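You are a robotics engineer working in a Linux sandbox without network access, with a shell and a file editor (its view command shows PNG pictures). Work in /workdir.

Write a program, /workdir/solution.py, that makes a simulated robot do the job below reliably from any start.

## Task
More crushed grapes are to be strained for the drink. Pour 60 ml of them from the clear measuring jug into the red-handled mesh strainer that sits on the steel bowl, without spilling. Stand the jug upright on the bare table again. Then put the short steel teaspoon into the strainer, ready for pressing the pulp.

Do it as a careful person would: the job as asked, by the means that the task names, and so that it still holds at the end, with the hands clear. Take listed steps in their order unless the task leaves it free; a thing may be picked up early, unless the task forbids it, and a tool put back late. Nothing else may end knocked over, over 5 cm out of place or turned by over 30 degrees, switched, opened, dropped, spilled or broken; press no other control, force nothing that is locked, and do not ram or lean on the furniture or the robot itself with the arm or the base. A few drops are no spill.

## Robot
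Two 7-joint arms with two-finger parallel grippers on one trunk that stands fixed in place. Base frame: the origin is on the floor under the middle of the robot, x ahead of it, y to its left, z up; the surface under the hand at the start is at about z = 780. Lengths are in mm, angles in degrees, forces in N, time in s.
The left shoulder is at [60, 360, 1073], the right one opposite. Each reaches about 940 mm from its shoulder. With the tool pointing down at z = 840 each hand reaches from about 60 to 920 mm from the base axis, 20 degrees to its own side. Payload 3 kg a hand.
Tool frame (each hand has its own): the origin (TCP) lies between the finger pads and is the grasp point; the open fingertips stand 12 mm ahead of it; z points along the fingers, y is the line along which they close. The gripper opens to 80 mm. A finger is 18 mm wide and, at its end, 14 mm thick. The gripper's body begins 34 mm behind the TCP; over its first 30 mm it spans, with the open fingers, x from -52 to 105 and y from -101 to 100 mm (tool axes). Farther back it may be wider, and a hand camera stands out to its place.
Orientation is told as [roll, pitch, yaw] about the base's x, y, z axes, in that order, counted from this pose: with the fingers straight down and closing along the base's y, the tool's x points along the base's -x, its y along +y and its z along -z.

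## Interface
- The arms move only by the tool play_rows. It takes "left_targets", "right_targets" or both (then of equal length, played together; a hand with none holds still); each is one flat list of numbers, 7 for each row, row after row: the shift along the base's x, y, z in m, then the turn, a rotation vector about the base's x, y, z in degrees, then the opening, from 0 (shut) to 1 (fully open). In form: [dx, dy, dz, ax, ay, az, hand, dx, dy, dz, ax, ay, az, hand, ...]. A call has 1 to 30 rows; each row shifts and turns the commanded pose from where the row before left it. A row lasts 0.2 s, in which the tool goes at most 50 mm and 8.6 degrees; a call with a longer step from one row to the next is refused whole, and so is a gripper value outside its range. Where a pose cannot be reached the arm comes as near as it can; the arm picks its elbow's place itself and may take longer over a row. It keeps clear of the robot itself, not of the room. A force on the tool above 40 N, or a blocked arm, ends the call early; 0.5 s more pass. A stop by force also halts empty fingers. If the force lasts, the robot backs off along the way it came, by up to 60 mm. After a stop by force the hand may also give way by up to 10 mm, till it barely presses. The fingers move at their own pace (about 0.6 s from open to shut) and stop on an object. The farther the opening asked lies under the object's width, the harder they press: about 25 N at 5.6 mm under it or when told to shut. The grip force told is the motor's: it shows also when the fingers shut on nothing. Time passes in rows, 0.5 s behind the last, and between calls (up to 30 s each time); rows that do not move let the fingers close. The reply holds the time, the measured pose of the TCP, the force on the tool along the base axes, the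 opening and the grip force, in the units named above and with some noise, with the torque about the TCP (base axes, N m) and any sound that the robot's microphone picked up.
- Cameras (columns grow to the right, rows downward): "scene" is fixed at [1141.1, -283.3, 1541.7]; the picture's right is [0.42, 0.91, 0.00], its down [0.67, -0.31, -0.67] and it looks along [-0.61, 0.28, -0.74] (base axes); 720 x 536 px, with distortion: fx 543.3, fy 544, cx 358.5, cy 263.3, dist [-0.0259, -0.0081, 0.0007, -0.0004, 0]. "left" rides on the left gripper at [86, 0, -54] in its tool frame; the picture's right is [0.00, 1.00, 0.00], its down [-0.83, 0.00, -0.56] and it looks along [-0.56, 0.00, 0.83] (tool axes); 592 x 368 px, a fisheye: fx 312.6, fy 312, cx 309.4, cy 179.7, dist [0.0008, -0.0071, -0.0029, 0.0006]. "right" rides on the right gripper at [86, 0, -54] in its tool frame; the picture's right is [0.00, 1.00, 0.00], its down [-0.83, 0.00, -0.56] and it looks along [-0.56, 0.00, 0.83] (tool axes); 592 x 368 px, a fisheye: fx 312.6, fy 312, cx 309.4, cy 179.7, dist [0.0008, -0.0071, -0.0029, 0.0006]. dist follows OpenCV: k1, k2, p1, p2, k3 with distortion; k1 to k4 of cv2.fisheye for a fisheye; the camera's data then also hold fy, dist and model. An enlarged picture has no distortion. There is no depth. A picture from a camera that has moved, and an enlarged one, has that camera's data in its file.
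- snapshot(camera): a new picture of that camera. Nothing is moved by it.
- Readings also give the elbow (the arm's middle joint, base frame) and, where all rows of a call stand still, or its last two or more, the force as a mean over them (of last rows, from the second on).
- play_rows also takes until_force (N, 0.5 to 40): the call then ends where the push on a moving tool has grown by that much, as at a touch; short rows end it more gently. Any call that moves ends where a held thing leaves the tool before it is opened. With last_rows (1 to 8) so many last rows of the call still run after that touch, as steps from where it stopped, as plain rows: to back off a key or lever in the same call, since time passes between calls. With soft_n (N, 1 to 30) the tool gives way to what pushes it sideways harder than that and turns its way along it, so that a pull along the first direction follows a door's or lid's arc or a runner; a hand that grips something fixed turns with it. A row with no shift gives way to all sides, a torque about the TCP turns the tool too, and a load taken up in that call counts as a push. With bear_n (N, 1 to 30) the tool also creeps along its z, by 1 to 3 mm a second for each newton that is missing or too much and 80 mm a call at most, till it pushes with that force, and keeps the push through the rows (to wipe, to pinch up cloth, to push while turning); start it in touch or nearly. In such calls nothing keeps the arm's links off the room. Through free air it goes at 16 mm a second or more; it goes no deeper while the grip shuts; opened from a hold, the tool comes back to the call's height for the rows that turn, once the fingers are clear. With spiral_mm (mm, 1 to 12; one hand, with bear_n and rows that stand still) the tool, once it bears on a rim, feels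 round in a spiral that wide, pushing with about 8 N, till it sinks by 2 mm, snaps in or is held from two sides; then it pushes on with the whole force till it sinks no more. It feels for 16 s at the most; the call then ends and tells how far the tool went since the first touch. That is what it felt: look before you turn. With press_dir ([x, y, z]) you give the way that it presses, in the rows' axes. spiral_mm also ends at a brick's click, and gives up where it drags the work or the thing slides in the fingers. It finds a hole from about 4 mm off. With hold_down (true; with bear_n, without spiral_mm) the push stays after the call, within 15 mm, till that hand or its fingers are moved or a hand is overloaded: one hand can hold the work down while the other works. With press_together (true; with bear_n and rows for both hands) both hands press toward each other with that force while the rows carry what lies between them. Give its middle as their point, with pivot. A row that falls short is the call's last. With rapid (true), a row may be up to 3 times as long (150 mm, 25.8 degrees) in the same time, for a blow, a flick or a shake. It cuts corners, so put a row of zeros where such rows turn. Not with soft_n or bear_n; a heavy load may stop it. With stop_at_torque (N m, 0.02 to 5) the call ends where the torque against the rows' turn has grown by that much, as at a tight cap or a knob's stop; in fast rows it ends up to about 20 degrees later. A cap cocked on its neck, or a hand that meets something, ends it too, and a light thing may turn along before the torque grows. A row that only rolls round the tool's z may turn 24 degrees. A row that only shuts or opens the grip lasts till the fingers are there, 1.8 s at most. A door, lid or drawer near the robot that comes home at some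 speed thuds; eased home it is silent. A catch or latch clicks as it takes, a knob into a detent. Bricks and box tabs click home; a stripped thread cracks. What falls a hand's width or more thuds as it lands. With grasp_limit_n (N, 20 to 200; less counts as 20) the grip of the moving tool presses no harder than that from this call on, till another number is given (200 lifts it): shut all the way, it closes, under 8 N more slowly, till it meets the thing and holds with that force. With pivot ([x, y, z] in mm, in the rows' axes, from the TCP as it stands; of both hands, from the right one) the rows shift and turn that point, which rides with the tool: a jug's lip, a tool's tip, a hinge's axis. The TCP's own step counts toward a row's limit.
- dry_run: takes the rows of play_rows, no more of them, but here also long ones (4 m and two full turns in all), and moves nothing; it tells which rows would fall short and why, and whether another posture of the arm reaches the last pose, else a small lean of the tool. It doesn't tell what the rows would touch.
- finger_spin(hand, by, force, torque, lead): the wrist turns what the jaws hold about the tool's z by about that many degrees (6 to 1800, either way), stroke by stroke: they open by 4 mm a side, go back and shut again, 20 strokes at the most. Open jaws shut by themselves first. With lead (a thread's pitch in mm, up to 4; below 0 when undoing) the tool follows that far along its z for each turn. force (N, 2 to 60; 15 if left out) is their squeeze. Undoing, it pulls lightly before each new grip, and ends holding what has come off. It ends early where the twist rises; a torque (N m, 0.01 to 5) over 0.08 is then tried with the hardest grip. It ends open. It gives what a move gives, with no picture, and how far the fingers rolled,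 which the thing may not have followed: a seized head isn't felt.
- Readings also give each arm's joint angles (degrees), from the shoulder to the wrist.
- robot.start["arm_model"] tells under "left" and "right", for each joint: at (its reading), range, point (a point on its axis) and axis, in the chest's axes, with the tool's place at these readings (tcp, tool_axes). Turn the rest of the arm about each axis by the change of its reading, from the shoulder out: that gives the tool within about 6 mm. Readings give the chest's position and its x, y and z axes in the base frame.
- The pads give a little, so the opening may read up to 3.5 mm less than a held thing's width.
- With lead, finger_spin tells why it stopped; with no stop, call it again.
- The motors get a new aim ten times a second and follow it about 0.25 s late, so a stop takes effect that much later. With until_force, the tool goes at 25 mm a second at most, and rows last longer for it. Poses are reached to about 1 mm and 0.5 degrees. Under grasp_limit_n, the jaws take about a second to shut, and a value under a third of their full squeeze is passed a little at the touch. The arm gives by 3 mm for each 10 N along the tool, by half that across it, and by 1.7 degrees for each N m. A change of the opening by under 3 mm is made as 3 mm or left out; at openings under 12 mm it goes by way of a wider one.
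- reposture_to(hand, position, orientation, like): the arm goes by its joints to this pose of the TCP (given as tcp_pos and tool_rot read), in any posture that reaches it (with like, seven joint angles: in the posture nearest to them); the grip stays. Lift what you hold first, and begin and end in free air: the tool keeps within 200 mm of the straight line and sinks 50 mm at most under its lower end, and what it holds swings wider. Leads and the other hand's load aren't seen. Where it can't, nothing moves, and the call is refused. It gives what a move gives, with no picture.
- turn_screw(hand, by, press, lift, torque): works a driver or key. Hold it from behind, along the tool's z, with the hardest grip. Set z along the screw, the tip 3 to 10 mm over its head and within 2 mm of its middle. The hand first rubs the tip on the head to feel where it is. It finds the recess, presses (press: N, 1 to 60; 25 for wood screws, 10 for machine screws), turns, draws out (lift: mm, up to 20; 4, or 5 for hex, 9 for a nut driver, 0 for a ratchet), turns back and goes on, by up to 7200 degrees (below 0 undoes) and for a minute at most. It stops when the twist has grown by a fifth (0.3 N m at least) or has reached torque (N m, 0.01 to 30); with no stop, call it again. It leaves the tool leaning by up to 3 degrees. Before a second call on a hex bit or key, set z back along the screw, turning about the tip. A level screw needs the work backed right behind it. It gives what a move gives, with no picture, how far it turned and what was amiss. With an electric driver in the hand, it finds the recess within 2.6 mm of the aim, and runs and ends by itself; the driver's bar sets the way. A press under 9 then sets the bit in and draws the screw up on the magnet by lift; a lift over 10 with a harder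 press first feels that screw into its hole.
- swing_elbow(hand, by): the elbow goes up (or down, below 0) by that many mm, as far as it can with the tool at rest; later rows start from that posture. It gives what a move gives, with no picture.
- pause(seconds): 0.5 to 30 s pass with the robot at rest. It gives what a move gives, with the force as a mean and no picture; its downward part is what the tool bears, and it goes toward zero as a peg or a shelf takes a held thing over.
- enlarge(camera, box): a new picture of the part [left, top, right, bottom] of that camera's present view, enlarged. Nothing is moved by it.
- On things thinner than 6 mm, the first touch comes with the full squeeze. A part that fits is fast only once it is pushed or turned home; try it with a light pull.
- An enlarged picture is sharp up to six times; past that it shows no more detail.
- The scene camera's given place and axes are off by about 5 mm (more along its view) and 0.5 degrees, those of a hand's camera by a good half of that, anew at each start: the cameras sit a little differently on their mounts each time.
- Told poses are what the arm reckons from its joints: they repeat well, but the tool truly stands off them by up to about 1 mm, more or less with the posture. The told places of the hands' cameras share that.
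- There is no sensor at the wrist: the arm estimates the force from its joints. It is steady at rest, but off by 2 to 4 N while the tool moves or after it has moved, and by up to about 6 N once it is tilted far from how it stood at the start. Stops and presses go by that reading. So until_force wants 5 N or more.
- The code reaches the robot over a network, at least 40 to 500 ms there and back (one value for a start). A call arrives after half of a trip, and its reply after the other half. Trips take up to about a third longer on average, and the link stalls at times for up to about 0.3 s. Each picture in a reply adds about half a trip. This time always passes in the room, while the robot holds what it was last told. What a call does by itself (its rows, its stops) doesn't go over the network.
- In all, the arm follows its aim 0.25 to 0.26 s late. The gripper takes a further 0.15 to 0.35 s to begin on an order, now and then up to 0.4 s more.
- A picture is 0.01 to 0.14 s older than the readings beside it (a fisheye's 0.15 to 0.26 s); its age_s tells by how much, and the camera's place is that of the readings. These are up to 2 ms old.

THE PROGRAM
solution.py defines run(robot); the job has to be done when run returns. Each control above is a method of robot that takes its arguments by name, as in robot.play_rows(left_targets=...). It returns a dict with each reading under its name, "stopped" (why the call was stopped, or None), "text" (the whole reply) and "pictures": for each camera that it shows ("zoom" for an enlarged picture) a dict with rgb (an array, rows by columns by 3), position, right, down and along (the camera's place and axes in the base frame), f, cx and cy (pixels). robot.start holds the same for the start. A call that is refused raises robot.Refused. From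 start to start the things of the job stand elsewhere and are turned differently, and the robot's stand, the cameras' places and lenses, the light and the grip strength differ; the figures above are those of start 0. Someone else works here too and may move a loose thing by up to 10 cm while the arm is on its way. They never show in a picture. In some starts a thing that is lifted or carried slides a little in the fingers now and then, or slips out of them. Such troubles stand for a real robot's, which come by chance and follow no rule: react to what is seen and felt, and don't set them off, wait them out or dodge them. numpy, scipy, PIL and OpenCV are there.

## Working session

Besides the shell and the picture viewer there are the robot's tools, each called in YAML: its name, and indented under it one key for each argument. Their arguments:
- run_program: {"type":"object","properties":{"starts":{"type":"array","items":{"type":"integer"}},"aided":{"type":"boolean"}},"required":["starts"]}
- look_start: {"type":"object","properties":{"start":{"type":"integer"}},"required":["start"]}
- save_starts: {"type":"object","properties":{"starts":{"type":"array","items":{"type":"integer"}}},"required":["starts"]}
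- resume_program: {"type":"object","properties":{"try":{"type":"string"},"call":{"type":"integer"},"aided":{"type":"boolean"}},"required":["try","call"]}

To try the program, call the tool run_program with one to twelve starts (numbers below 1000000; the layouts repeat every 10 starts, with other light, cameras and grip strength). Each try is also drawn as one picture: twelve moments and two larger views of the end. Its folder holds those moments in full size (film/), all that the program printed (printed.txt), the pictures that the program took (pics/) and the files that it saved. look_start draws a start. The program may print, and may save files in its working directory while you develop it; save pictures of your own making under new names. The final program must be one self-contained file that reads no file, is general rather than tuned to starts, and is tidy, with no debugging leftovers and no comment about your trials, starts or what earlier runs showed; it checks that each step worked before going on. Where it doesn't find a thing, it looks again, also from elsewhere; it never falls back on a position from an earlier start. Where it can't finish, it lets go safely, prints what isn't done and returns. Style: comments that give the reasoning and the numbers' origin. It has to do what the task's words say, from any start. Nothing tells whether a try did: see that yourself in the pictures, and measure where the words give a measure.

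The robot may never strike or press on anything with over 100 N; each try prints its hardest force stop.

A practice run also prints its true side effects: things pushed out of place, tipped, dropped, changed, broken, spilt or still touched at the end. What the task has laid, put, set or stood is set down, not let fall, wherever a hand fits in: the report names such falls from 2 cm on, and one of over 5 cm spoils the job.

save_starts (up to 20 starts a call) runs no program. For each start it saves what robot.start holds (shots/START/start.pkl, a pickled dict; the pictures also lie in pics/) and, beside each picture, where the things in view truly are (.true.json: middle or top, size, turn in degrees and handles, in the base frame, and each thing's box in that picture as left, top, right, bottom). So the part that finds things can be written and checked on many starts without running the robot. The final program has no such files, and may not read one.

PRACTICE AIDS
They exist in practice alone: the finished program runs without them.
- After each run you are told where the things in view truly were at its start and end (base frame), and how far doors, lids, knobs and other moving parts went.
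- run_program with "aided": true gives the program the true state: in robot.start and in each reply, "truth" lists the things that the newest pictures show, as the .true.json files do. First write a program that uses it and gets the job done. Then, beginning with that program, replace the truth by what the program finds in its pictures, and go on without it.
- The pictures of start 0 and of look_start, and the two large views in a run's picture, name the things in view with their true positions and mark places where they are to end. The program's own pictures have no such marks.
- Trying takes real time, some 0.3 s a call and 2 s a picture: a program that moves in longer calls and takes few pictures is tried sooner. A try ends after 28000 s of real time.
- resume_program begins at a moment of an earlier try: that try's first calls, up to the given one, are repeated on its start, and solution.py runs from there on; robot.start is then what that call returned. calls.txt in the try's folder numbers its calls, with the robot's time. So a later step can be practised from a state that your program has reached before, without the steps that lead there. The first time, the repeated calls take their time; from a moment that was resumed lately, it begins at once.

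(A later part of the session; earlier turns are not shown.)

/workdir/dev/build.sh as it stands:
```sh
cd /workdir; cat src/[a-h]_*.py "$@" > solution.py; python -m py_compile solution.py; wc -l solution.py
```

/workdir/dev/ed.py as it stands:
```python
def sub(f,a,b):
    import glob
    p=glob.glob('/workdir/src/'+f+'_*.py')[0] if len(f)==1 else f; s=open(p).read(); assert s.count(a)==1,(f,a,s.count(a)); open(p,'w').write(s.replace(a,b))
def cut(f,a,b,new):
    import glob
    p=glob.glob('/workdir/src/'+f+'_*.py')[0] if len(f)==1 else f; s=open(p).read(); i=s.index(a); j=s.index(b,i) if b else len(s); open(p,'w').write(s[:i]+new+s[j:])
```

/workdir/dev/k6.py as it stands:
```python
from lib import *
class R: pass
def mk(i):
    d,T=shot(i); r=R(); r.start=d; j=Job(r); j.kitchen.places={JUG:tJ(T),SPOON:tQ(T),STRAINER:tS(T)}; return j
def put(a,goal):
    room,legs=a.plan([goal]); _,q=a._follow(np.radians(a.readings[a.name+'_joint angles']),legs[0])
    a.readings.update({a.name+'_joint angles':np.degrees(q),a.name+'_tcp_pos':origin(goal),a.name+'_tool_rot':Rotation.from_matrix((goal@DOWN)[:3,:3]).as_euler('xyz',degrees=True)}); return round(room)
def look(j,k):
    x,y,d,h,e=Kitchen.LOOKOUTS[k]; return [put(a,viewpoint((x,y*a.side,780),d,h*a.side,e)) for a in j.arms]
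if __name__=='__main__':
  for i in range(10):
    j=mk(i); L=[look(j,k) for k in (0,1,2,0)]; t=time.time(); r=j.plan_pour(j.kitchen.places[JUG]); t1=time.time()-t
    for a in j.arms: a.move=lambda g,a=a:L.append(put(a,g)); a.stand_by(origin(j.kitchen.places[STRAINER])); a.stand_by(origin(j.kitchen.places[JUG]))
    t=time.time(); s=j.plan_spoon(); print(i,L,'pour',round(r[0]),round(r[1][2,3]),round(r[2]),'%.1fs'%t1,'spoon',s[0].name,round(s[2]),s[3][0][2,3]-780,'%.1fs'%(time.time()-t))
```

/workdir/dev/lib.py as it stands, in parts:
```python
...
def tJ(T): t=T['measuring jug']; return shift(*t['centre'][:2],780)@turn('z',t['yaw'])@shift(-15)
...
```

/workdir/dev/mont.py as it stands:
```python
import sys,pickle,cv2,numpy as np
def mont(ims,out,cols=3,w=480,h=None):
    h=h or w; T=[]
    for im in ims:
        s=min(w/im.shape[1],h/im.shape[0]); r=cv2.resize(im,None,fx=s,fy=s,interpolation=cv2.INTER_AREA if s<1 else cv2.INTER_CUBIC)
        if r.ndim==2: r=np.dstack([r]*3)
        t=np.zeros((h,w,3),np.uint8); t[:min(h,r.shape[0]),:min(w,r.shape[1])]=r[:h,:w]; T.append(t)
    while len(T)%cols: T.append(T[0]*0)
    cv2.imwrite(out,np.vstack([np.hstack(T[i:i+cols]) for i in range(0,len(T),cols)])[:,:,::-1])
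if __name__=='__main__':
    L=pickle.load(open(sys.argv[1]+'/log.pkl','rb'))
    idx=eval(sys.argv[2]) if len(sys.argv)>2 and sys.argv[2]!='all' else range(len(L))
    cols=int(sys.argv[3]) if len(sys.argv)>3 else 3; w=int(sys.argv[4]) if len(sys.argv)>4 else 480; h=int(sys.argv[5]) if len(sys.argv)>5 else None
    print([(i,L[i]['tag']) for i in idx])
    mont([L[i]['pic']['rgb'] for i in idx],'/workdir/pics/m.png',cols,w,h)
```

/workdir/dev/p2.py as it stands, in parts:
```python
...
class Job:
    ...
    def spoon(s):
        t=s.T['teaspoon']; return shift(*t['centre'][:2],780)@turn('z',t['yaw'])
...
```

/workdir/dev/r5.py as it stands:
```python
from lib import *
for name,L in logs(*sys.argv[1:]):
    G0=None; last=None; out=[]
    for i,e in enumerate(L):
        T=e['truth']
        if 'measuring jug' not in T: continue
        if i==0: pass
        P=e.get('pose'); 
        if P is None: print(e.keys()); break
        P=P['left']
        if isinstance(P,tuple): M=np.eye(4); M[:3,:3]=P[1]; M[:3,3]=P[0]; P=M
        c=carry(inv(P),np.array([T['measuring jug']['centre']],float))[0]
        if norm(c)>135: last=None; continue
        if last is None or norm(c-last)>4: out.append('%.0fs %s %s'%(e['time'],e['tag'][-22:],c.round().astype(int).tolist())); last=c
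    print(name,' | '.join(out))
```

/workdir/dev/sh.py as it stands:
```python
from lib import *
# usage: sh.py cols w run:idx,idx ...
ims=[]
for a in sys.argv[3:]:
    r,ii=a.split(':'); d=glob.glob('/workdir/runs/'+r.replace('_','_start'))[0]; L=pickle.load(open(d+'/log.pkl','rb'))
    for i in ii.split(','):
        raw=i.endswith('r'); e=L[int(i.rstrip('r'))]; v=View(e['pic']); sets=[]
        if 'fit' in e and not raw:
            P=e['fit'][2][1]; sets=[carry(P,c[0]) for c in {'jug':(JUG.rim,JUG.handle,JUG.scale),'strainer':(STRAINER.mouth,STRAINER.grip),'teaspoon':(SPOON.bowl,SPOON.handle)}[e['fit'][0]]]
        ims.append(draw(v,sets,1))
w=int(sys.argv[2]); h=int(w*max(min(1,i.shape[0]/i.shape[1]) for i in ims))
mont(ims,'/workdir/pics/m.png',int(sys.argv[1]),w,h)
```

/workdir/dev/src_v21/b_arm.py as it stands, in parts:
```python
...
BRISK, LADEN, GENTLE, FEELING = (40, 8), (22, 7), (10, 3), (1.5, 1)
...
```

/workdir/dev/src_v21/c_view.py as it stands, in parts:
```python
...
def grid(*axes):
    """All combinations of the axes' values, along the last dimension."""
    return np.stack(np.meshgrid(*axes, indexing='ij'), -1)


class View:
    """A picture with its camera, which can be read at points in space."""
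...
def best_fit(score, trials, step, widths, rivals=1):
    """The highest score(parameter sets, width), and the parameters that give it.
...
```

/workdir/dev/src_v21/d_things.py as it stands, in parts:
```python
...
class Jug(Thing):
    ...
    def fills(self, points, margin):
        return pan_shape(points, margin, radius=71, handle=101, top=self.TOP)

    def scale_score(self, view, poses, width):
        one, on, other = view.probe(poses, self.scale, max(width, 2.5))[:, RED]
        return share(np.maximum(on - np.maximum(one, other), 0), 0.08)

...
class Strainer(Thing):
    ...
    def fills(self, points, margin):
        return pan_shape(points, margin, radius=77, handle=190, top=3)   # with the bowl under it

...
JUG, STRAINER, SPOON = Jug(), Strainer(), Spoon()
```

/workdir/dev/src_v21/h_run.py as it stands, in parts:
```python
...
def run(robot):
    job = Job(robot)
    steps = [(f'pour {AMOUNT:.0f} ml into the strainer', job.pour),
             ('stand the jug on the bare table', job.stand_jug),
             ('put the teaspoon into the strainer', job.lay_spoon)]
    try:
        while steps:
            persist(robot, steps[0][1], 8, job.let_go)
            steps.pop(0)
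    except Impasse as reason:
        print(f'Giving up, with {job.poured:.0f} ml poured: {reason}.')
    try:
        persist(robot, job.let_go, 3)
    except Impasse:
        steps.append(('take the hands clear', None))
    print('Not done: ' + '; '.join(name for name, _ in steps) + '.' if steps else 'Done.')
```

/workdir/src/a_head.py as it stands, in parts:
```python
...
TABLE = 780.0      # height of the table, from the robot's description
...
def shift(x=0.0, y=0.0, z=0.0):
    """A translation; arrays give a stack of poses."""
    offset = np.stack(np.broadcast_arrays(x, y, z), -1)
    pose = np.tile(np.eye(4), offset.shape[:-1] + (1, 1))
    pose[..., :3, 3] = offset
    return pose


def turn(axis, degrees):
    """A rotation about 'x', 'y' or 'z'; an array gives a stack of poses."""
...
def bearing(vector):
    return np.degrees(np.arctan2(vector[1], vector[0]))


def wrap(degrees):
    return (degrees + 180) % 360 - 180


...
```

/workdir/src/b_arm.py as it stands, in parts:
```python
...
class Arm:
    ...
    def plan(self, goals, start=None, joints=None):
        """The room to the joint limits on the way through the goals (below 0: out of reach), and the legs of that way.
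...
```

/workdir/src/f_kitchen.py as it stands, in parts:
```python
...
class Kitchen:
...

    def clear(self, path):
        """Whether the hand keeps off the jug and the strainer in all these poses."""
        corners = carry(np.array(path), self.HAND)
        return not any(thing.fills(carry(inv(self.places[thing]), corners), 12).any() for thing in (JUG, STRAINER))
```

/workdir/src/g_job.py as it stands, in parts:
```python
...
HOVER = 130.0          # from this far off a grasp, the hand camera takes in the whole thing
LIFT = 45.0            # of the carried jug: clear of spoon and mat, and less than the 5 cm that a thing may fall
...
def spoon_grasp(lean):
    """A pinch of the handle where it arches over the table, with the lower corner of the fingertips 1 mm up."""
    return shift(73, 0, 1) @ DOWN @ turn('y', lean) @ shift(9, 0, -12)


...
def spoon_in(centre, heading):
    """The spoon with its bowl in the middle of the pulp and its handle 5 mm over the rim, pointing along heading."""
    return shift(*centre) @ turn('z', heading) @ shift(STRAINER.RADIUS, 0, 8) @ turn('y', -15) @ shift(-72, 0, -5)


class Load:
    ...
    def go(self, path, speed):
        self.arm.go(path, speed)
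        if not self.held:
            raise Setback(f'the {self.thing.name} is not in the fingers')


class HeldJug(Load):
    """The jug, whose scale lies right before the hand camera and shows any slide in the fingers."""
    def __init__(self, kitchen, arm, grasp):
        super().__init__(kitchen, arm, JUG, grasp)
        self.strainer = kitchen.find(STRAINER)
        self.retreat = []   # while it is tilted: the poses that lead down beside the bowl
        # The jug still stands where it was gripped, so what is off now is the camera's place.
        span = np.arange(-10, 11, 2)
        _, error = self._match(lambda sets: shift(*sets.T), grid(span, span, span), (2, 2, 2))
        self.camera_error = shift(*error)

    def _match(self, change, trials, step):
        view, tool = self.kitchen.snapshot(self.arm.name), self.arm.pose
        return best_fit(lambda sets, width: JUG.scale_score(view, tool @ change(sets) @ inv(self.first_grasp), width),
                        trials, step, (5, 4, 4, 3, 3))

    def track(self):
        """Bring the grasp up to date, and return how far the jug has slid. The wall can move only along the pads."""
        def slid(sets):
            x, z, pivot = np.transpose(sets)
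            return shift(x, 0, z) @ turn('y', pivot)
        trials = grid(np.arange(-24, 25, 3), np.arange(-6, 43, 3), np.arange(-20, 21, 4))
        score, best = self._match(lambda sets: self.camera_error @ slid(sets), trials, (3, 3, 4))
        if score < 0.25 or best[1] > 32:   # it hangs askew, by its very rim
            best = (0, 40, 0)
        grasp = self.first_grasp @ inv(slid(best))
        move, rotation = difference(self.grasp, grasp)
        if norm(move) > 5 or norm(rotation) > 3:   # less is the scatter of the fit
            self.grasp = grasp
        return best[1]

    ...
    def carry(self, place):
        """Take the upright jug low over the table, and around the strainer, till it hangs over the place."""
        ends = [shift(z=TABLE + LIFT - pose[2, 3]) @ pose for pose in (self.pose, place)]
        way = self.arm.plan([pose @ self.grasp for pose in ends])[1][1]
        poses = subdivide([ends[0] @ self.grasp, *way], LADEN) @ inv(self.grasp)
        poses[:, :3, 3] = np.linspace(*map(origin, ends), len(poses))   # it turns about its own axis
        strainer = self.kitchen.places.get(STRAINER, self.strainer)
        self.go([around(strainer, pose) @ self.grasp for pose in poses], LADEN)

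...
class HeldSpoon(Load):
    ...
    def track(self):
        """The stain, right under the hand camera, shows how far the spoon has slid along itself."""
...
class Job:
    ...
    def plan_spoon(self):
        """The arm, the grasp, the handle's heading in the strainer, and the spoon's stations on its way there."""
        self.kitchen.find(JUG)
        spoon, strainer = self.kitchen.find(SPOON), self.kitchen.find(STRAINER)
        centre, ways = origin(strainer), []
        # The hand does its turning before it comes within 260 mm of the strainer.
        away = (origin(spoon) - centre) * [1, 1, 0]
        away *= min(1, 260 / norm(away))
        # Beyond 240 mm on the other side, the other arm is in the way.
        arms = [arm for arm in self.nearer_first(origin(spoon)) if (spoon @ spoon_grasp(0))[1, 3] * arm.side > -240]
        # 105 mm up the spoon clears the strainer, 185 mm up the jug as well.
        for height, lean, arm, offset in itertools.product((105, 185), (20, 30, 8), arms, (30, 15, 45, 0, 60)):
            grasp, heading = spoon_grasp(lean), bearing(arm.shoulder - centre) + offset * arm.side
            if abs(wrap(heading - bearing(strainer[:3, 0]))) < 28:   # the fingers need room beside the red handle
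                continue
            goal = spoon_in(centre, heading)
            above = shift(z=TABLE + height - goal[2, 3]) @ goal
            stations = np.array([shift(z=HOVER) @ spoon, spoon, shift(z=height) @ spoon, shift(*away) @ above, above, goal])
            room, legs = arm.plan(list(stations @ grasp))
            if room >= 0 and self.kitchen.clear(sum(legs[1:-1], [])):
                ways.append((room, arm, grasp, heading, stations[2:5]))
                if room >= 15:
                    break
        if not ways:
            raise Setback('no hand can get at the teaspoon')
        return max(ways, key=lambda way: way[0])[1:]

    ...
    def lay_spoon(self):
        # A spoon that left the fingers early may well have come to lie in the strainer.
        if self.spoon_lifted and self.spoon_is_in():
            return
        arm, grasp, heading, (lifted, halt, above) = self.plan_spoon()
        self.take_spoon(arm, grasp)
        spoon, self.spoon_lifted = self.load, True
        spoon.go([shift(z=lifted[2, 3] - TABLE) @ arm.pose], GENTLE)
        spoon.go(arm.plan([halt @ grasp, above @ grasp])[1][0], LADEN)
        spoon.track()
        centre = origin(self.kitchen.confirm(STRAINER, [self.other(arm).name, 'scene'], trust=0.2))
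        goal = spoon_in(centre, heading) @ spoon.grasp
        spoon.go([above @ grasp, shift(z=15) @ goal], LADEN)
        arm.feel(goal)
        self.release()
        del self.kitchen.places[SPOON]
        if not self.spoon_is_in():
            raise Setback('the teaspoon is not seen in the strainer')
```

```bash
cd /workdir/dev && python - <<'EOF'
from ed import *
sub('g','''        self.retreat = []   # while''','''        self.lifted = False
        self.retreat = []   # while''')
sub('g','''            return shift(x, 0, z) @ turn('y', pivot)
''','''            return shift(x, 0, z) @ turn('y', pivot)

        if not self.lifted:
            return 0.0
''')
sub('g','''        strainer = self.kitchen.places.get(STRAINER, self.strainer)
''','''        strainer, self.lifted = self.kitchen.places.get(STRAINER, self.strainer), True
''')
EOF
cd ..; grep -h match runs/024*/printed.txt | awk '{print $4}' | sort -n | head -12 | tr '\n' ' '
cat > dev/faults2.py <<'EOF'

_tr=HeldJug.track; _left={'out':3,'back':1}
def _track(s):
    r=_tr(s); j=_J[0]; k='back' if j.poured>30 else 'out'
    if s.lifted and not s.retreat and _left[k]>0: _left[k]-=1; print('FAULT',k); return 35
    return r
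HeldJug.track=_track
EOF
bash dev/build.sh dev/hook.py dev/faults2.py
```

```text
0.04 0.56 0.57 0.60 0.61 0.61 0.61 0.61 0.62 0.62 0.62 0.63 1210 solution.py
```

run_program:
  starts: [10,11,126,135]
  aided: true

```text
start 10: the program ran to its end; ended at 268 s after 173 calls; force stops 0; side effects: none; picture: runs/025_start10/film.png
truly, at the start (base frame, mm): measuring jug middle [516.0, 4.0, 852.0], turned -24.0 degrees; mesh strainer middle [793.0, 21.0, 830.0], turned -112.0 degrees; teaspoon middle [565.0, -220.0, 784.0], turned 12.0 degrees; black grape middle [724.0, 340.0, 791.0], turned -83.0 degrees; black grape middle [715.0, 364.0, 790.0], turned -174.0 degrees; black grape middle [756.0, 336.0, 791.0], turned 39.0 degrees; black grape middle [710.0, 391.0, 791.0], turned 67.0 degrees; black grape middle [757.0, 369.0, 791.0], turned 119.0 degrees; grape dish middle [760.0, 375.0, 798.0], turned -90.0 degrees; ice cube middle [714.0, -338.0, 792.0], turned -104.0 degrees; black grape middle [728.0, 407.0, 790.0], turned 144.0 degrees; black grape middle [794.0, 331.0, 791.0], turned -145.0 degrees; ice cube middle [703.0, -367.0, 792.0], turned 148.0 degrees; black grape middle [786.0, 353.0, 790.0], turned -62.0 degrees; ice cube middle [740.0, -317.0, 792.0], turned 102.0 degrees; black grape middle [755.0, 395.0, 790.0], turned -19.0 degrees
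truly, at the end (base frame, mm): measuring jug middle [518.0, 6.0, 852.0], turned -22.0 degrees; mesh strainer middle [792.0, 21.0, 830.0], turned -113.0 degrees; teaspoon middle [820.0, -6.0, 841.0], turned -170.0 degrees
truly, parts that move: right table drawer slides from 0 (shut) to 320 (open) mm: 0 at the start, 0 to 0 on the way, 0 at the end; left table drawer slides from 0 (shut) to 320 (open) mm: 0 at the start, 0 to 0 on the way, 0 at the end

start 11: the program ran to its end; ended at 325 s after 176 calls; force stops 0; side effects: none; picture: runs/025_start11/film.png
truly, at the start (base frame, mm): measuring jug middle [510.0, 398.0, 852.0], turned 161.0 degrees; mesh strainer middle [793.0, 121.0, 830.0], turned -112.0 degrees; teaspoon middle [436.0, -189.0, 784.0], turned -92.0 degrees; ice cube middle [714.0, -239.0, 792.0], turned -104.0 degrees; ice cube middle [703.0, -267.0, 792.0], turned 148.0 degrees; ice cube middle [740.0, -217.0, 792.0], turned 102.0 degrees; ice cube middle [756.0, -246.0, 792.0], turned 146.0 degrees; ice dish middle [745.0, -265.0, 798.0], turned -90.0 degrees; ice cube middle [716.0, -302.0, 792.0], turned 147.0 degrees; ice cube middle [745.0, -278.0, 792.0], turned 132.0 degrees; ice cube middle [790.0, -251.0, 792.0], turned 3.0 degrees; ice cube middle [751.0, -311.0, 792.0], turned -140.0 degrees; ice cube middle [783.0, -290.0, 792.0], turned -3.0 degrees; ribbed glass middle [890.0, -235.0, 838.0], turned -90.0 degrees; lemon half middle [725.0, -445.0, 813.0], turned -90.0 degrees; black grape middle [724.0, 440.0, 791.0], turned -83.0 degrees
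truly, at the end (base frame, mm): measuring jug middle [507.0, 395.0, 852.0], turned 159.0 degrees; mesh strainer middle [792.0, 121.0, 830.0], turned -113.0 degrees; teaspoon middle [817.0, 97.0, 841.0], turned -167.0 degrees
truly, parts that move: kitchen scale tare button slides from 0 (shut) to 2 (open) mm: -0 at the start, -0 to -0 on the way, -0 at the end; left table drawer slides from 0 (shut) to 320 (open) mm: 0 at the start, 0 to 0 on the way, 0 at the end; right table drawer slides from 0 (shut) to 320 (open) mm: 0 at the start, 0 to 0 on the way, 0 at the end

start 126: the program ran to its end; ended at 543 s after 280 calls; force stops 0; side effects: none; picture: runs/025_start126/film.png
truly, at the start (base frame, mm): measuring jug middle [386.0, 79.0, 852.0], turned 73.0 degrees; mesh strainer middle [693.0, 71.0, 830.0], turned -112.0 degrees; dark wooden table top [770.0, 50.0, 780.0], turned -90.0 degrees; teaspoon middle [493.0, -186.0, 784.0], turned -174.0 degrees; ice cube middle [640.0, -267.0, 792.0], turned 102.0 degrees; ice cube middle [614.0, -289.0, 792.0], turned -104.0 degrees; ice cube middle [656.0, -296.0, 792.0], turned 146.0 degrees; ice cube middle [603.0, -317.0, 792.0], turned 148.0 degrees; ice dish middle [645.0, -315.0, 798.0], turned -90.0 degrees; ice cube middle [690.0, -301.0, 792.0], turned 3.0 degrees; ice cube middle [645.0, -328.0, 792.0], turned 132.0 degrees; ribbed glass middle [790.0, -285.0, 838.0], turned -90.0 degrees; ice cube middle [616.0, -352.0, 792.0], turned 147.0 degrees; ice cube middle [683.0, -340.0, 792.0], turned -3.0 degrees; ice cube middle [651.0, -361.0, 792.0], turned -140.0 degrees; black grape middle [624.0, 390.0, 791.0], turned -83.0 degrees
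truly, at the end (base frame, mm): measuring jug middle [380.0, 79.0, 852.0], turned 73.0 degrees; mesh strainer middle [692.0, 71.0, 830.0], turned -112.0 degrees; teaspoon middle [716.0, 46.0, 841.0], turned -174.0 degrees
truly, parts that move: blender speed dial turns from 0 (shut) to 120 (open) degrees: 0 at the start, 0 to 0 on the way, 0 at the end

start 135: the program ran to its end; ended at 270 s after 172 calls; force stops 0; side effects: none; picture: runs/025_start135/film.png
truly, at the start (base frame, mm): measuring jug middle [486.0, 173.0, 852.0], turned 11.0 degrees; mesh strainer middle [743.0, 71.0, 830.0], turned -112.0 degrees; dark wooden table top [820.0, 50.0, 780.0], turned -90.0 degrees; teaspoon middle [512.0, -159.0, 784.0], turned -9.0 degrees; ice cube middle [664.0, -289.0, 792.0], turned -104.0 degrees; ice cube middle [653.0, -317.0, 792.0], turned 148.0 degrees; ice cube middle [690.0, -267.0, 792.0], turned 102.0 degrees; ice cube middle [666.0, -352.0, 792.0], turned 147.0 degrees; ice cube middle [706.0, -296.0, 792.0], turned 146.0 degrees; ice dish middle [695.0, -315.0, 798.0], turned -90.0 degrees; ice cube middle [695.0, -328.0, 792.0], turned 132.0 degrees; ice cube middle [701.0, -361.0, 792.0], turned -140.0 degrees; ice cube middle [740.0, -301.0, 792.0], turned 3.0 degrees; ice cube middle [733.0, -340.0, 792.0], turned -3.0 degrees; black grape middle [674.0, 390.0, 791.0], turned -83.0 degrees; black grape middle [706.0, 385.0, 791.0], turned 39.0 degrees
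truly, at the end (base frame, mm): measuring jug middle [489.0, 172.0, 852.0], turned 12.0 degrees; mesh strainer middle [742.0, 71.0, 830.0], turned -112.0 degrees; teaspoon middle [764.0, 41.0, 841.0], turned -166.0 degrees
truly, parts that move: left table drawer slides from 0 (shut) to 320 (open) mm: 0 at the start, 0 to 0 on the way, 0 at the end; right table drawer slides from 0 (shut) to 320 (open) mm: 0 at the start, 0 to 0 on the way, 0 at the end
```

```bash
cd /workdir; python dev/cp.py 025 match,short,fit,plan_pour | cut -c1-600 | grep -v "^ *$"
```

```text
== 025_start10 | 3 fit 3:Sr.69 4:Jl.58 5:Tr.56 6:Tl.81[3,14,-1] | 3 plan_pour room 8 z 117 heading 85 | 17 fit 7:Jl.79 8:Jl.65 10:Sr.77[-7,-2,-2] 
  FAULT out
  Setback: the jug has slid in the fingers.
  FAULT out
  FAULT out
 | 62 plan_pour room 8 z 117 heading 85 | 67 fit 16:Jl.56 17:Jl.48 19:Sr.31[-10,-7,76] 20:Ss.86[4,-14,5] 23:Sr.86 24:Sr.50[-3,-2,-150] 
  Poured 60 ml.
  FAULT back
  Setback: the jug needs a fresh grip.
 | 168 plan_pour room 8 z 117 heading 86 | 172 fit 70:Jl.57 71:Jl.43 76:Jl.66 77:Tr.83 78:Tr.70 80:Sl.82[3,-8,5] | 256 short lay_spoon.release right 30 0 [22,69,12,26,-13,82,-162] lay_spoon.spoon_is_in.step_back right 8 0 [24,65,6,28,-7,82,-163] | 264 fit 81:Ss.81[4,-14,4] 
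  Done.
== 025_start11 | 4 fit 3:Sl.51[8,-7,4] 4:Sr.37[6,2,124] 5:Ss.79[-3,-11,3] 6:Jl.90 7:Tr.75 | 4 plan_pour room 8 z 117 heading 92 | 27 fit 8:Jl.88 9:Jl.78 11:Sr.80 
  FAULT out
  Setback: the jug has slid in the fingers.
  FAULT out
  FAULT out
 | 81 plan_pour room 6 z 122 heading 82 | 86 fit 17:Jl.50 18:Jl.42 20:Sr.34[5,-1,80] 21:Ss.81[-3,-11,3] 24:Sr.85 25:Sr.52[3,-2,-153] 
  Poured 61 ml.
  FAULT back
  Setback: the jug needs a fresh grip.
 | 208 plan_pour room 8 z 117 heading 82 | 213 fit 69:Jl.54[-1,7,0] 70:Jl.52 75:Jl.44[-4,-2,24] 76:Jr.65 77:Tl.82 78:Tl.80 80:Sr.34[6,1,67] 81:Ss.77[-5,-13,4] 82:Ss.75[-3,-13,3] 
  Done.
== 025_start126 | 4 fit 3:Sl.75[5,-8,4] 4:Jl.68 5:Tr.73[7,7,-1] | 4 plan_pour room 8 z 117 heading 86 | 26 fit 6:Jl.94 7:Jl.85 9:Sr.85 | 56 match .55 
  FAULT out
  Setback: the jug has slid in the fingers.
 | 58 match .54 
  FAULT out
 | 58 match .52 
  FAULT out
 | 78 plan_pour room 8 z 117 heading 76 | 82 fit 15:Jl.60 16:Jl.50 18:Sr.33[-4,5,-48] 19:Ss.80 | 110 match .48[-5,12,4] | 120 fit 22:Sr.84 23:Sr.49[-1,2,-159] 
  Poured 60 ml.
  FAULT back
  Setback: the jug needs a fresh grip.
 | 203 plan_pour room 8 z 117 heading 76 | 207 fit 68:Jl.56[0,8,1] 69:Jl.53 | 224 match .38[-12,6,-11] .79[8,29,4] | 258 fit 74:Jl.54 75:Tl.78 76:Tl.81 
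  Setback: the left hand did not get to its place (stopped in row 9 (left hand): the held thing left the tool; the commanded pose is now the measured one).
 | 298 fit 77:Ss.61 78:Sl.54 82:Tr.70 83:Tl.79 84:Tl.82 
  Setback: the left hand did not get to its place (stopped in row 4 (left hand): the held thing left the tool; the commanded pose is now the measured one).
 | 354 fit 85:Ss.60 86:Sl.53 90:Tr.74 91:Tl.80 92:Tl.82 
  Setback: the left hand did not get to its place (stopped in row 6 (left hand): the held thing left the tool; the commanded pose is now the measured one).
 | 409 fit 93:Ss.61 94:Sl.54 98:Tr.75 99:Tl.80 100:Tl.83 
  Setback: the left hand did not get to its place (stopped in row 5 (left hand): the held thing left the tool; the commanded pose is now the measured one).
 | 467 fit 101:Ss.61 102:Sl.55 106:Tr.76 107:Tl.79 108:Tl.83 110:Sr.24[-7,-2,83] 111:Ss.81 112:Ss.60 
  Done.
== 025_start135 | 4 fit 3:Sl.54[11,-2,4] 4:Jl.56 5:Tr.71[-4,-7,-1] | 4 plan_pour room 8 z 117 heading 87 | 17 fit 6:Jl.85 7:Jl.73 9:Sr.79[-1,9,-2] 
  FAULT out
  Setback: the jug has slid in the fingers.
  FAULT out
  FAULT out
 | 62 plan_pour room 8 z 117 heading 77 | 67 fit 15:Jl.57 16:Jl.49 18:Sr.33[-1,8,71] 19:Ss.77 22:Sr.85 23:Sr.40[1,4,-162] 
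  Poured 59 ml.
  FAULT back
  Setback: the jug needs a fresh grip.
 | 166 plan_pour room 8 z 117 heading 77 | 172 fit 68:Jl.58 69:Jl.54 74:Jl.76 75:Tr.86 76:Tr.84 78:Sl.78[9,-7,4] 79:Ss.75 
  Done.
```

```bash
cd /workdir/dev && grep "match\|left the tool;" ../runs/025_start126/printed.txt | grep -v Setback | sed 's/the held thing left the tool; the comman//' | cut -c1-130 | awk 'NR<9 || NR>19'; python r5.py 025_start126 | cut -c1-900; python sh.py 2 592 025_126:8,17,70,73
```

```text
#44 match 8 0.91 [1, 1, 4] 3.8
#56 match 10 0.55 [-1, 2, 1] 3.8
#58 match 13 0.54 [-2, 4, 2] 3.8
#58 match 14 0.52 [1, 1, 1] 3.8
#102 match 17 0.57 [-2, 2, 5] 3.4
#110 match 20 0.48 [-5, 12, 4] 2.9
#114 match 21 0.71 [-1, 4, -2] 2.9
#120 match 27 0.72 [-1, 4, -2] 2.9
#184 match 67 0.60 [0, 2, -2] 2.9
#224 match 70 0.38 [-12, 6, -11] 3.8
#236 match 73 0.79 [8, 29, 4] 3.0
#284 stop lay_spoon.go.go stopped in row 9 (left hand):  [470.5, -190.5, 879.6] [-1.0, 0.4, -0.3] 0.0
#340 stop lay_spoon.go.go stopped in row 4 (left hand):  [437.1, -201.5, 831.6] [0.3, 0.1, 0.6] 0.0
#395 stop lay_spoon.go.go stopped in row 6 (left hand):  [433.6, -206.2, 846.9] [-0.4, 0.1, 0.9] 0.0
#452 stop lay_spoon.go.go stopped in row 5 (left hand):  [426.0, -211.5, 839.0] [-1.6, 1.3, 1.1] 0.0
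025_start126 33s spot.close_up.snapshot [4, 39, 108] | 44s init__._match.snapshot [3, 40, 48] | 91s spot.close_up.snapshot [4, 42, 106] | 102s init__._match.snapshot [2, 41, 47] | 110s .track._match.snapshot [-2, 40, 47] | 214s spot.close_up.snapshot [8, 36, 107] | 224s init__._match.snapshot [3, 40, 47]
```

View /workdir/pics/m.png

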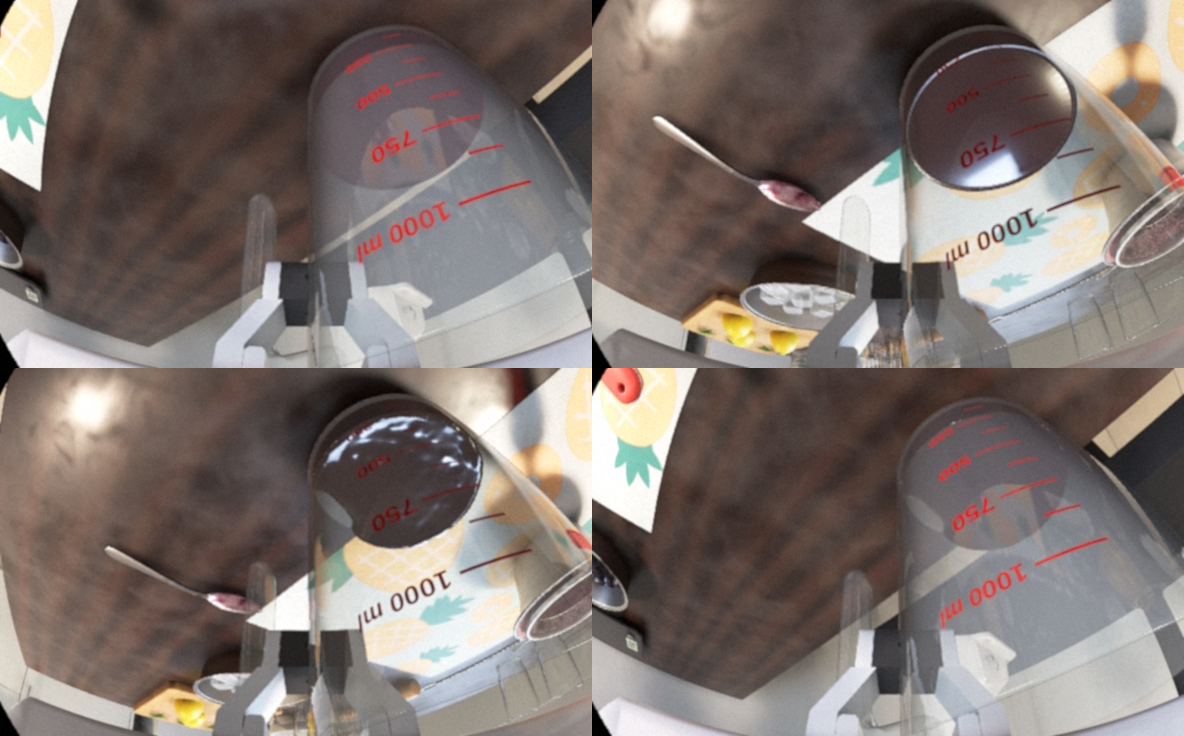

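```bash
cd /workdir/dev && nproc && cat > u2.py <<'EOF'
from lib import *
from multiprocessing import Pool
cv2.setNumThreads(1)
exec(os.environ.get('V',''))
class A: name='left'
class K:
    places={}
    def snapshot(s,c): return s.v
    def find(s,t): return None
def one(d):
    L=pickle.load(open(d+'/log.pkl','rb')); out=[]; J=None; H=None; n=0; sc=[]
    om=HeldJug._match
    class HJ(HeldJug):
        def _match(s,*a,**k): r=om(s,*a,**k); sc.append(r); return r
    for i,e in enumerate(L):
        if 'fit' in e and e['fit'][0]=='jug': J=e['fit'][2][1]
        if '_match' not in e['tag'] or 'turn_jug' in e['tag']: continue
        if 'dose' in e['tag']:
            n+=1
            if n%5: continue
        P=e['pose']['left']; c=carry(inv(P),np.array([e['truth']['measuring jug']['centre']],float))[0]
        if '__init__' in e['tag']:
            T=tJ(e['truth']); JJ=J if 'fit' in L[i-1] else T
            k=K(); a=A(); k.v=View(e['pic']); a.pose=P; H=HJ(k,a,inv(JJ)@P); H.lifted=True; c0=c
            out.append((d[14:],i,'cal',sc[-1][0],abs(sc[-1][1]).max(),sc[-1][1].round()))
        elif H:
            k.v=View(e['pic']); a.pose=P; H.track(); x,z,p=sc[-1][1]
            m=carry(shift(x,0,z)@turn('y',p),c0[None])[0]
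            out.append((d[14:],i,'trk',sc[-1][0],norm((m-c)[[0,2]]),sc[-1][1].round(),(c-c0).round()))
    return out
ds=sorted(sum((glob.glob('/workdir/runs/'+p+'*') for p in sys.argv[1:]),[]))
with Pool(4) as p: R=sum(p.map(one,ds),[])
for kind in ('cal','trk'):
    r=[x for x in R if x[2]==kind]; print(kind,len(r),'score',np.percentile([x[3] for x in r],[0,5,50]).round(2),'err',np.percentile([x[4] for x in r],[50,90,98,100]).round(1))
    for x in sorted(r,key=lambda x:-x[4])[:5]: print('  ',x[0],x[1],'%.2f %.0f'%x[3:5],*x[5:])
EOF
export OMP_NUM_THREADS=1 OPENBLAS_NUM_THREADS=1; time python u2.py 020 024 025
```

```text
2
cal 64 score [0.31 0.61 0.85] err [3.7 7.1 7.4 7.5]
   024_start132 32 0.85 8 [-3.  1.  8.]
   024_start132 44 0.86 7 [-3.  0.  7.]
   024_start118 11 0.89 7 [ 5.  0. -7.]
   024_start132 52 0.87 7 [-3.  0.  7.]
   024_start118 23 0.91 7 [ 6. -0. -7.]
trk 145 score [0.48 0.63 0.73] err [ 1.9  4.3  7.6 11.6]
   025_start126 20 0.48 12 [-6. 12.  4.] [-4. -1.  0.]
   024_start132 45 0.72 9 [ 8. 39.  5.] [ 8. -5. 31.]
   024_start1 81 0.65 8 [-3.  8. -1.] [-4.  1.  0.]
   024_start0 22 0.75 8 [ 5. 37.  3.] [ 7. -1. 29.]
   020_start137 13 0.67 7 [-3.  6.  3.] [-3. -1. -0.]
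real	0m9.357s
user	0m13.577s
sys	0m4.005s
```

```bash
cd /workdir/dev && export OMP_NUM_THREADS=1 OPENBLAS_NUM_THREADS=1; for g in 0.5 1.0; do V="
def ss(self,view,poses,width):
    p=view.probe(poses,self.scale,max(width,2.5)); one,on,other=p[:,RED]-$g*p[:,GREY]
    return share(np.maximum(on-np.maximum(one,other),0),0.08)
Jug.scale_score=ss" python u2.py 020 024 025; done; cat t1.py
```

```text
cal 64 score [0.55 0.63 0.79] err [3.5 6.5 7.8 7.9]
   024_start118 23 0.89 8 [ 6. -1. -8.]
   024_start118 11 0.86 8 [ 5.  0. -8.]
   024_start118 35 0.85 8 [ 5. -0. -8.]
   024_start118 47 0.88 8 [ 4. -1. -8.]
   024_start118 59 0.84 7 [ 2. -4. -7.]
trk 145 score [0.47 0.58 0.7 ] err [ 2.6  5.3 13.4 17.3]
   024_start132 45 0.59 17 [ 0. 15.  3.] [ 8. -5. 31.]
   024_start0 22 0.47 17 [-3. 14.  2.] [ 7. -1. 29.]
   025_start126 20 0.60 16 [-8. 17.  6.] [-4. -1.  0.]
   024_start3 10 0.63 13 [-4. 26.  6.] [ 4. -0. 13.]
   024_start1 66 0.69 10 [-3. 11.  2.] [-2. -0.  1.]
cal 64 score [0.32 0.63 0.73] err [3.6 6.  8.9 9.2]
   024_start1 64 0.32 9 [-6.  9.  8.]
   024_start118 35 0.82 9 [ 5. -1. -9.]
   024_start118 23 0.86 9 [ 6. -1. -9.]
   024_start118 47 0.86 9 [ 5. -1. -9.]
   024_start118 11 0.82 9 [ 5. -1. -9.]
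trk 145 score [0.39 0.51 0.67] err [ 3.3  7.9 16.5 39.4]
   024_start1 67 0.39 39 [-28.  18. -12.] [-3.  0.  0.]
   024_start1 66 0.40 26 [-9. 28. 14.] [-2. -0.  1.]
   024_start132 45 0.59 18 [ 0. 15.  2.] [ 8. -5. 31.]
   024_start1 81 0.42 16 [-3. 16.  6.] [-4.  1.  0.]
   024_start3 10 0.60 15 [-5. 29.  9.] [ 4. -0. 13.]
from lib import *
import re
# t1.py THING regex runs...
th={'J':JUG,'S':STRAINER,'Q':SPOON}[sys.argv[1]]; tf={'J':tJ,'S':tS,'Q':tQ}[sys.argv[1]]
for name,L in logs(*sys.argv[3:]):
    out=[]; T={}
    for e in L[::-1]: T.update(e['truth'])
    for i,e in enumerate(L):
        T.update(e['truth'])
        if len(out)>=int(os.environ.get("N",7)): break
        if 'fit' in e:
            if e['fit'][0]!=th.name: continue
            near=e['fit'][1]
        elif name<'016' and re.search(sys.argv[2],e['tag']) and (e['kind']=='zoom' or 'hover2' in e['tag']): near=origin(tf(T))+[8,-9,0]
        else: continue
        s,P=th.fit(View(e['pic']),near); d=err(P,tf(T))
        out.append('%d%s %.2f %.0f/%.0f'%(i,e['cam'][0],s,norm(d[:2]),d[3]))
    print(name,' | '.join(out))
```

```bash
cd /workdir/dev && export OMP_NUM_THREADS=1 OPENBLAS_NUM_THREADS=1; python - <<'EOF'
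from ed import *
sub('u2.py',"x,z,p=sc[-1][1]","x,z,p,w=np.r_[sc[-1][1],0][:4]")
sub('u2.py',"@turn('y',p),c0","@turn('y',p)@turn('z',w),c0")
import pickle
L=pickle.load(open('../runs/025_start126/log.pkl','rb')); print(L[21]['truth']['measuring jug'])
EOF
for c in 1e9 40 25; do V="
def tr(self):
    def slid(sets):
        x,z,p,w=np.transpose(sets); return shift(x,0,z)@turn('y',p)@turn('z',w)
    trials=grid(np.arange(-18,19,3),np.arange(-6,43,3),np.arange(-16,17,4),(-5,0,5))
    self._match(lambda sets:self.camera_error@slid(sets),trials,(3,3,4,5))
HeldJug.track=tr
def mt(self,change,trials,step):
    view,tool=self.kitchen.snapshot(self.arm.name),self.arm.pose
    return best_fit(lambda sets,width:JUG.scale_score(view,tool@change(sets)@inv(self.first_grasp),width)-((sets[:,2:]/$c)**2).sum(1)*(len(step)>3),trials,step,(5,4,4,3,3),rivals=2)
HeldJug._match=mt
" python u2.py 020 024 025 | grep -A5 trk; done
```

```text
{'name': 'measuring jug', 'centre': [721.0, -53.0, 990.0], 'size': [173.0, 120.0, 145.0], 'yaw': -106.0, 'tilt': 50, 'foot_top_z': [872.0, 1108.0], 'handles': [[707.0, -97.0, 1056.0]]}
trk 145 score [0.56 0.63 0.74] err [2.2 4.6 6.9 7.7]
   020_start137 13 0.67 8 [-3.  7.  4.  0.] [-3. -1. -0.]
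   024_start0 22 0.75 8 [ 5. 37.  3. -1.] [ 7. -1. 29.]
   024_start1 81 0.68 7 [-5.  8. -1. -2.] [-4.  1.  0.]
   024_start132 45 0.78 7 [ 5. 38.  4. -4.] [ 8. -5. 31.]
   024_start1 67 0.56 6 [-3.  6. -1. -1.] [-3.  0.  0.]
trk 145 score [0.56 0.64 0.74] err [1.9 4.1 6.3 7.7]
   024_start1 81 0.68 8 [-4.  8. -1. -1.] [-4.  1.  0.]
   024_start0 22 0.75 8 [ 5. 37.  3. -1.] [ 7. -1. 29.]
   024_start132 45 0.77 7 [ 5. 38.  4. -4.] [ 8. -5. 31.]
   024_start1 67 0.56 6 [-3.  6. -0. -0.] [-3.  0.  0.]
   024_start1 66 0.66 6 [-3.  7. -1. -1.] [-2. -0.  1.]
trk 145 score [0.56 0.64 0.74] err [1.9 3.8 6.1 7.7]
   024_start1 81 0.68 8 [-4.  8. -1. -1.] [-4.  1.  0.]
   024_start1 67 0.56 7 [-3.  8. -0.  0.] [-3.  0.  0.]
   024_start132 45 0.74 7 [ 5. 38.  4. -3.] [ 8. -5. 31.]
   024_start1 66 0.65 6 [-3.  7. -1. -1.] [-2. -0.  1.]
   020_start137 13 0.66 6 [-2.  5.  3.  0.] [-3. -1. -0.]
```

```bash
cd /workdir/dev && export OMP_NUM_THREADS=1 OPENBLAS_NUM_THREADS=1; python - <<'EOF'
from ed import *
cut('g','        # The jug still stands where it was gripped','        if score < 0.25','''        # The jug still stands where it was gripped, so what is off now is the camera's place.
        span = np.arange(-10, 11, 2)
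        _, error = self._match(lambda sets: shift(*sets.T), grid(span, span, span), (2, 2, 2), (1, 1, 1))
        self.camera_error = shift(*error)

    def _match(self, change, trials, step, doubt):
        """The change of the grasp that fits the scale best. Doubt costs a parameter 0.06 at 10 mm or degrees."""
        view, tool = self.kitchen.snapshot(self.arm.name), self.arm.pose

        def score(sets, width):
            return JUG.scale_score(view, tool @ change(sets) @ inv(self.first_grasp), width) - (sets / 40) ** 2 @ doubt
        return best_fit(score, trials, step, (5, 4, 4, 3, 3), rivals=2)

    def track(self):
        """Bring the grasp up to date, and return how far the jug has slid out of it."""
        def slid(sets):
            x, z, pivot, twist = np.transpose(sets)   # the wall moves along the pads, and settles flat on them
            return shift(x, 0, z) @ turn('y', pivot) @ turn('z', twist)

        if not self.lifted:
            return 0.0
        trials = grid(np.arange(-18, 19, 3), np.arange(-6, 43, 3), np.arange(-16, 17, 4), (-5, 0, 5))
        score, best = self._match(lambda sets: self.camera_error @ slid(sets), trials, (3, 3, 4, 5), (0, 0, 1, 1))
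''')
sub('g','best = (0, 40, 0)','best = (0, 40, 0, 0)')
sub('g','(2, 2, 2), (1, 1, 1))','(2, 2, 2), (0.3, 0.3, 0.3))')
# the spoon travels low as well
cut('f','    def clear(self, path):',None,'''    def clear(self, path, spoon):
        """Whether the hand and the spoon (its pose in the tool frame) keep off the jug and the strainer all the way."""
        corners = carry(np.array(path), np.vstack([self.HAND, carry(spoon, SPOON.SHAPE[::7])]))
        return not any(thing.fills(carry(inv(self.places[thing]), corners), 12).any() for thing in (JUG, STRAINER))
''')
cut('g','        # 105 mm up the spoon clears','                if room >= 15:','''        # It travels low where it can; 105 mm up it clears the strainer, 185 mm up the jug as well.
        for height, lean, arm, offset in itertools.product((LIFT, 105, 185), (20, 30, 8), arms, (30, 15, 45, 0, 60)):
            grasp, heading = spoon_grasp(lean), bearing(arm.shoulder - centre) + offset * arm.side
            if abs(wrap(heading - bearing(strainer[:3, 0]))) < 28:   # the fingers need room beside the red handle
                continue
            goal = spoon_in(centre, heading)
            halt = shift(*(centre + away)[:2], TABLE + height) @ turn('z', heading)
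            above = shift(z=TABLE + max(height, 105) - goal[2, 3]) @ goal
            stations = np.array([shift(z=height) @ spoon, halt, shift(*away) @ above, above])
            room, legs = arm.plan([shift(z=HOVER) @ spoon @ grasp, spoon @ grasp, *stations @ grasp, goal @ grasp])
            if room >= 0 and self.kitchen.clear(sum(legs[1:-1], []), inv(grasp)):
                ways.append((room, arm, grasp, heading, stations))
''')
sub('g','''        arm, grasp, heading, (lifted, halt, above) = self.plan_spoon()''','''        arm, grasp, heading, (lifted, halt, raised, above) = self.plan_spoon()''')
sub('g','''        spoon.go(arm.plan([halt @ grasp, above @ grasp])[1][0], LADEN)''','''        spoon.go(arm.plan([halt @ grasp, raised @ grasp, above @ grasp])[1][0], LADEN)''')
sub('g','''spoon.go([above @ grasp, shift(z=15) @ goal], LADEN)''','''spoon.go([raised @ grasp, above @ grasp, shift(z=15) @ goal], LADEN)''')
sub('h','steps[0][1], 8,','steps[0][1], 10,')
EOF
python u2.py 020 024 025; python k6.py
```

```text
cal 64 score [0.46 0.61 0.84] err [3.8 6.6 7.  7.1]
   024_start132 44 0.85 7 [-3.  0.  7.]
   024_start132 32 0.84 7 [-3.  1.  7.]
   024_start118 59 0.85 7 [ 2. -4. -7.]
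   024_start132 20 0.84 7 [-3.  0.  7.]
   024_start118 35 0.88 7 [ 4.  0. -7.]
trk 145 score [0.56 0.64 0.74] err [1.9 4.1 6.9 7.6]
   024_start0 22 0.75 8 [ 5. 37.  3. -1.] [ 7. -1. 29.]
   024_start132 45 0.77 7 [ 4. 39.  4. -4.] [ 8. -5. 31.]
   024_start1 81 0.68 7 [-5.  8. -1. -2.] [-4.  1.  0.]
   024_start1 67 0.56 7 [-3.  7. -0. -1.] [-3.  0.  0.]
   020_start137 13 0.67 6 [-2.  5.  3.  0.] [-3. -1. -0.]
0 [[41, 41], [43, 43], [24, 24], [29, 29], 31, 33, 31, 33] pour 8 117 85 0.1s spoon right -171 45.0 0.0s
1 [[41, 41], [43, 43], [24, 24], [29, 29], 32, 35, 30, 33] pour 8 117 92 0.1s spoon left 192 45.0 0.2s
2 [[41, 41], [43, 43], [24, 24], [29, 29], 31, 33, 31, 33] pour 8 117 87 0.2s spoon right -166 45.0 2.1s
3 [[41, 41], [43, 43], [24, 24], [29, 29], 32, 36, 30, 33] pour 8 117 91 0.1s spoon left 191 45.0 0.0s
4 [[41, 40], [43, 43], [24, 24], [29, 29], 31, 33, 31, 33] pour 8 117 87 0.1s spoon right -166 45.0 1.7s
5 [[41, 41], [43, 43], [24, 24], [29, 29], 31, 33, 31, 33] pour 8 117 87 0.2s spoon right -166 45.0 0.1s
6 [[41, 38], [43, 43], [24, 24], [29, 29], 32, 32, 31, 33] pour 8 117 86 0.2s spoon right -164 45.0 0.1s
7 [[41, 41], [43, 43], [24, 24], [29, 29], 32, 34, 31, 34] pour 8 117 86 0.2s spoon right -164 45.0 0.1s
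8 [[41, 36], [43, 43], [24, 25], [29, 29], 32, 32, 31, 34] pour 1 117 86 0.1s spoon left 201 45.0 0.1s
9 [[41, 41], [43, 43], [24, 24], [29, 29], 31, 33, 31, 33] pour 8 117 87 0.2s spoon right -166 45.0 1.8s
```

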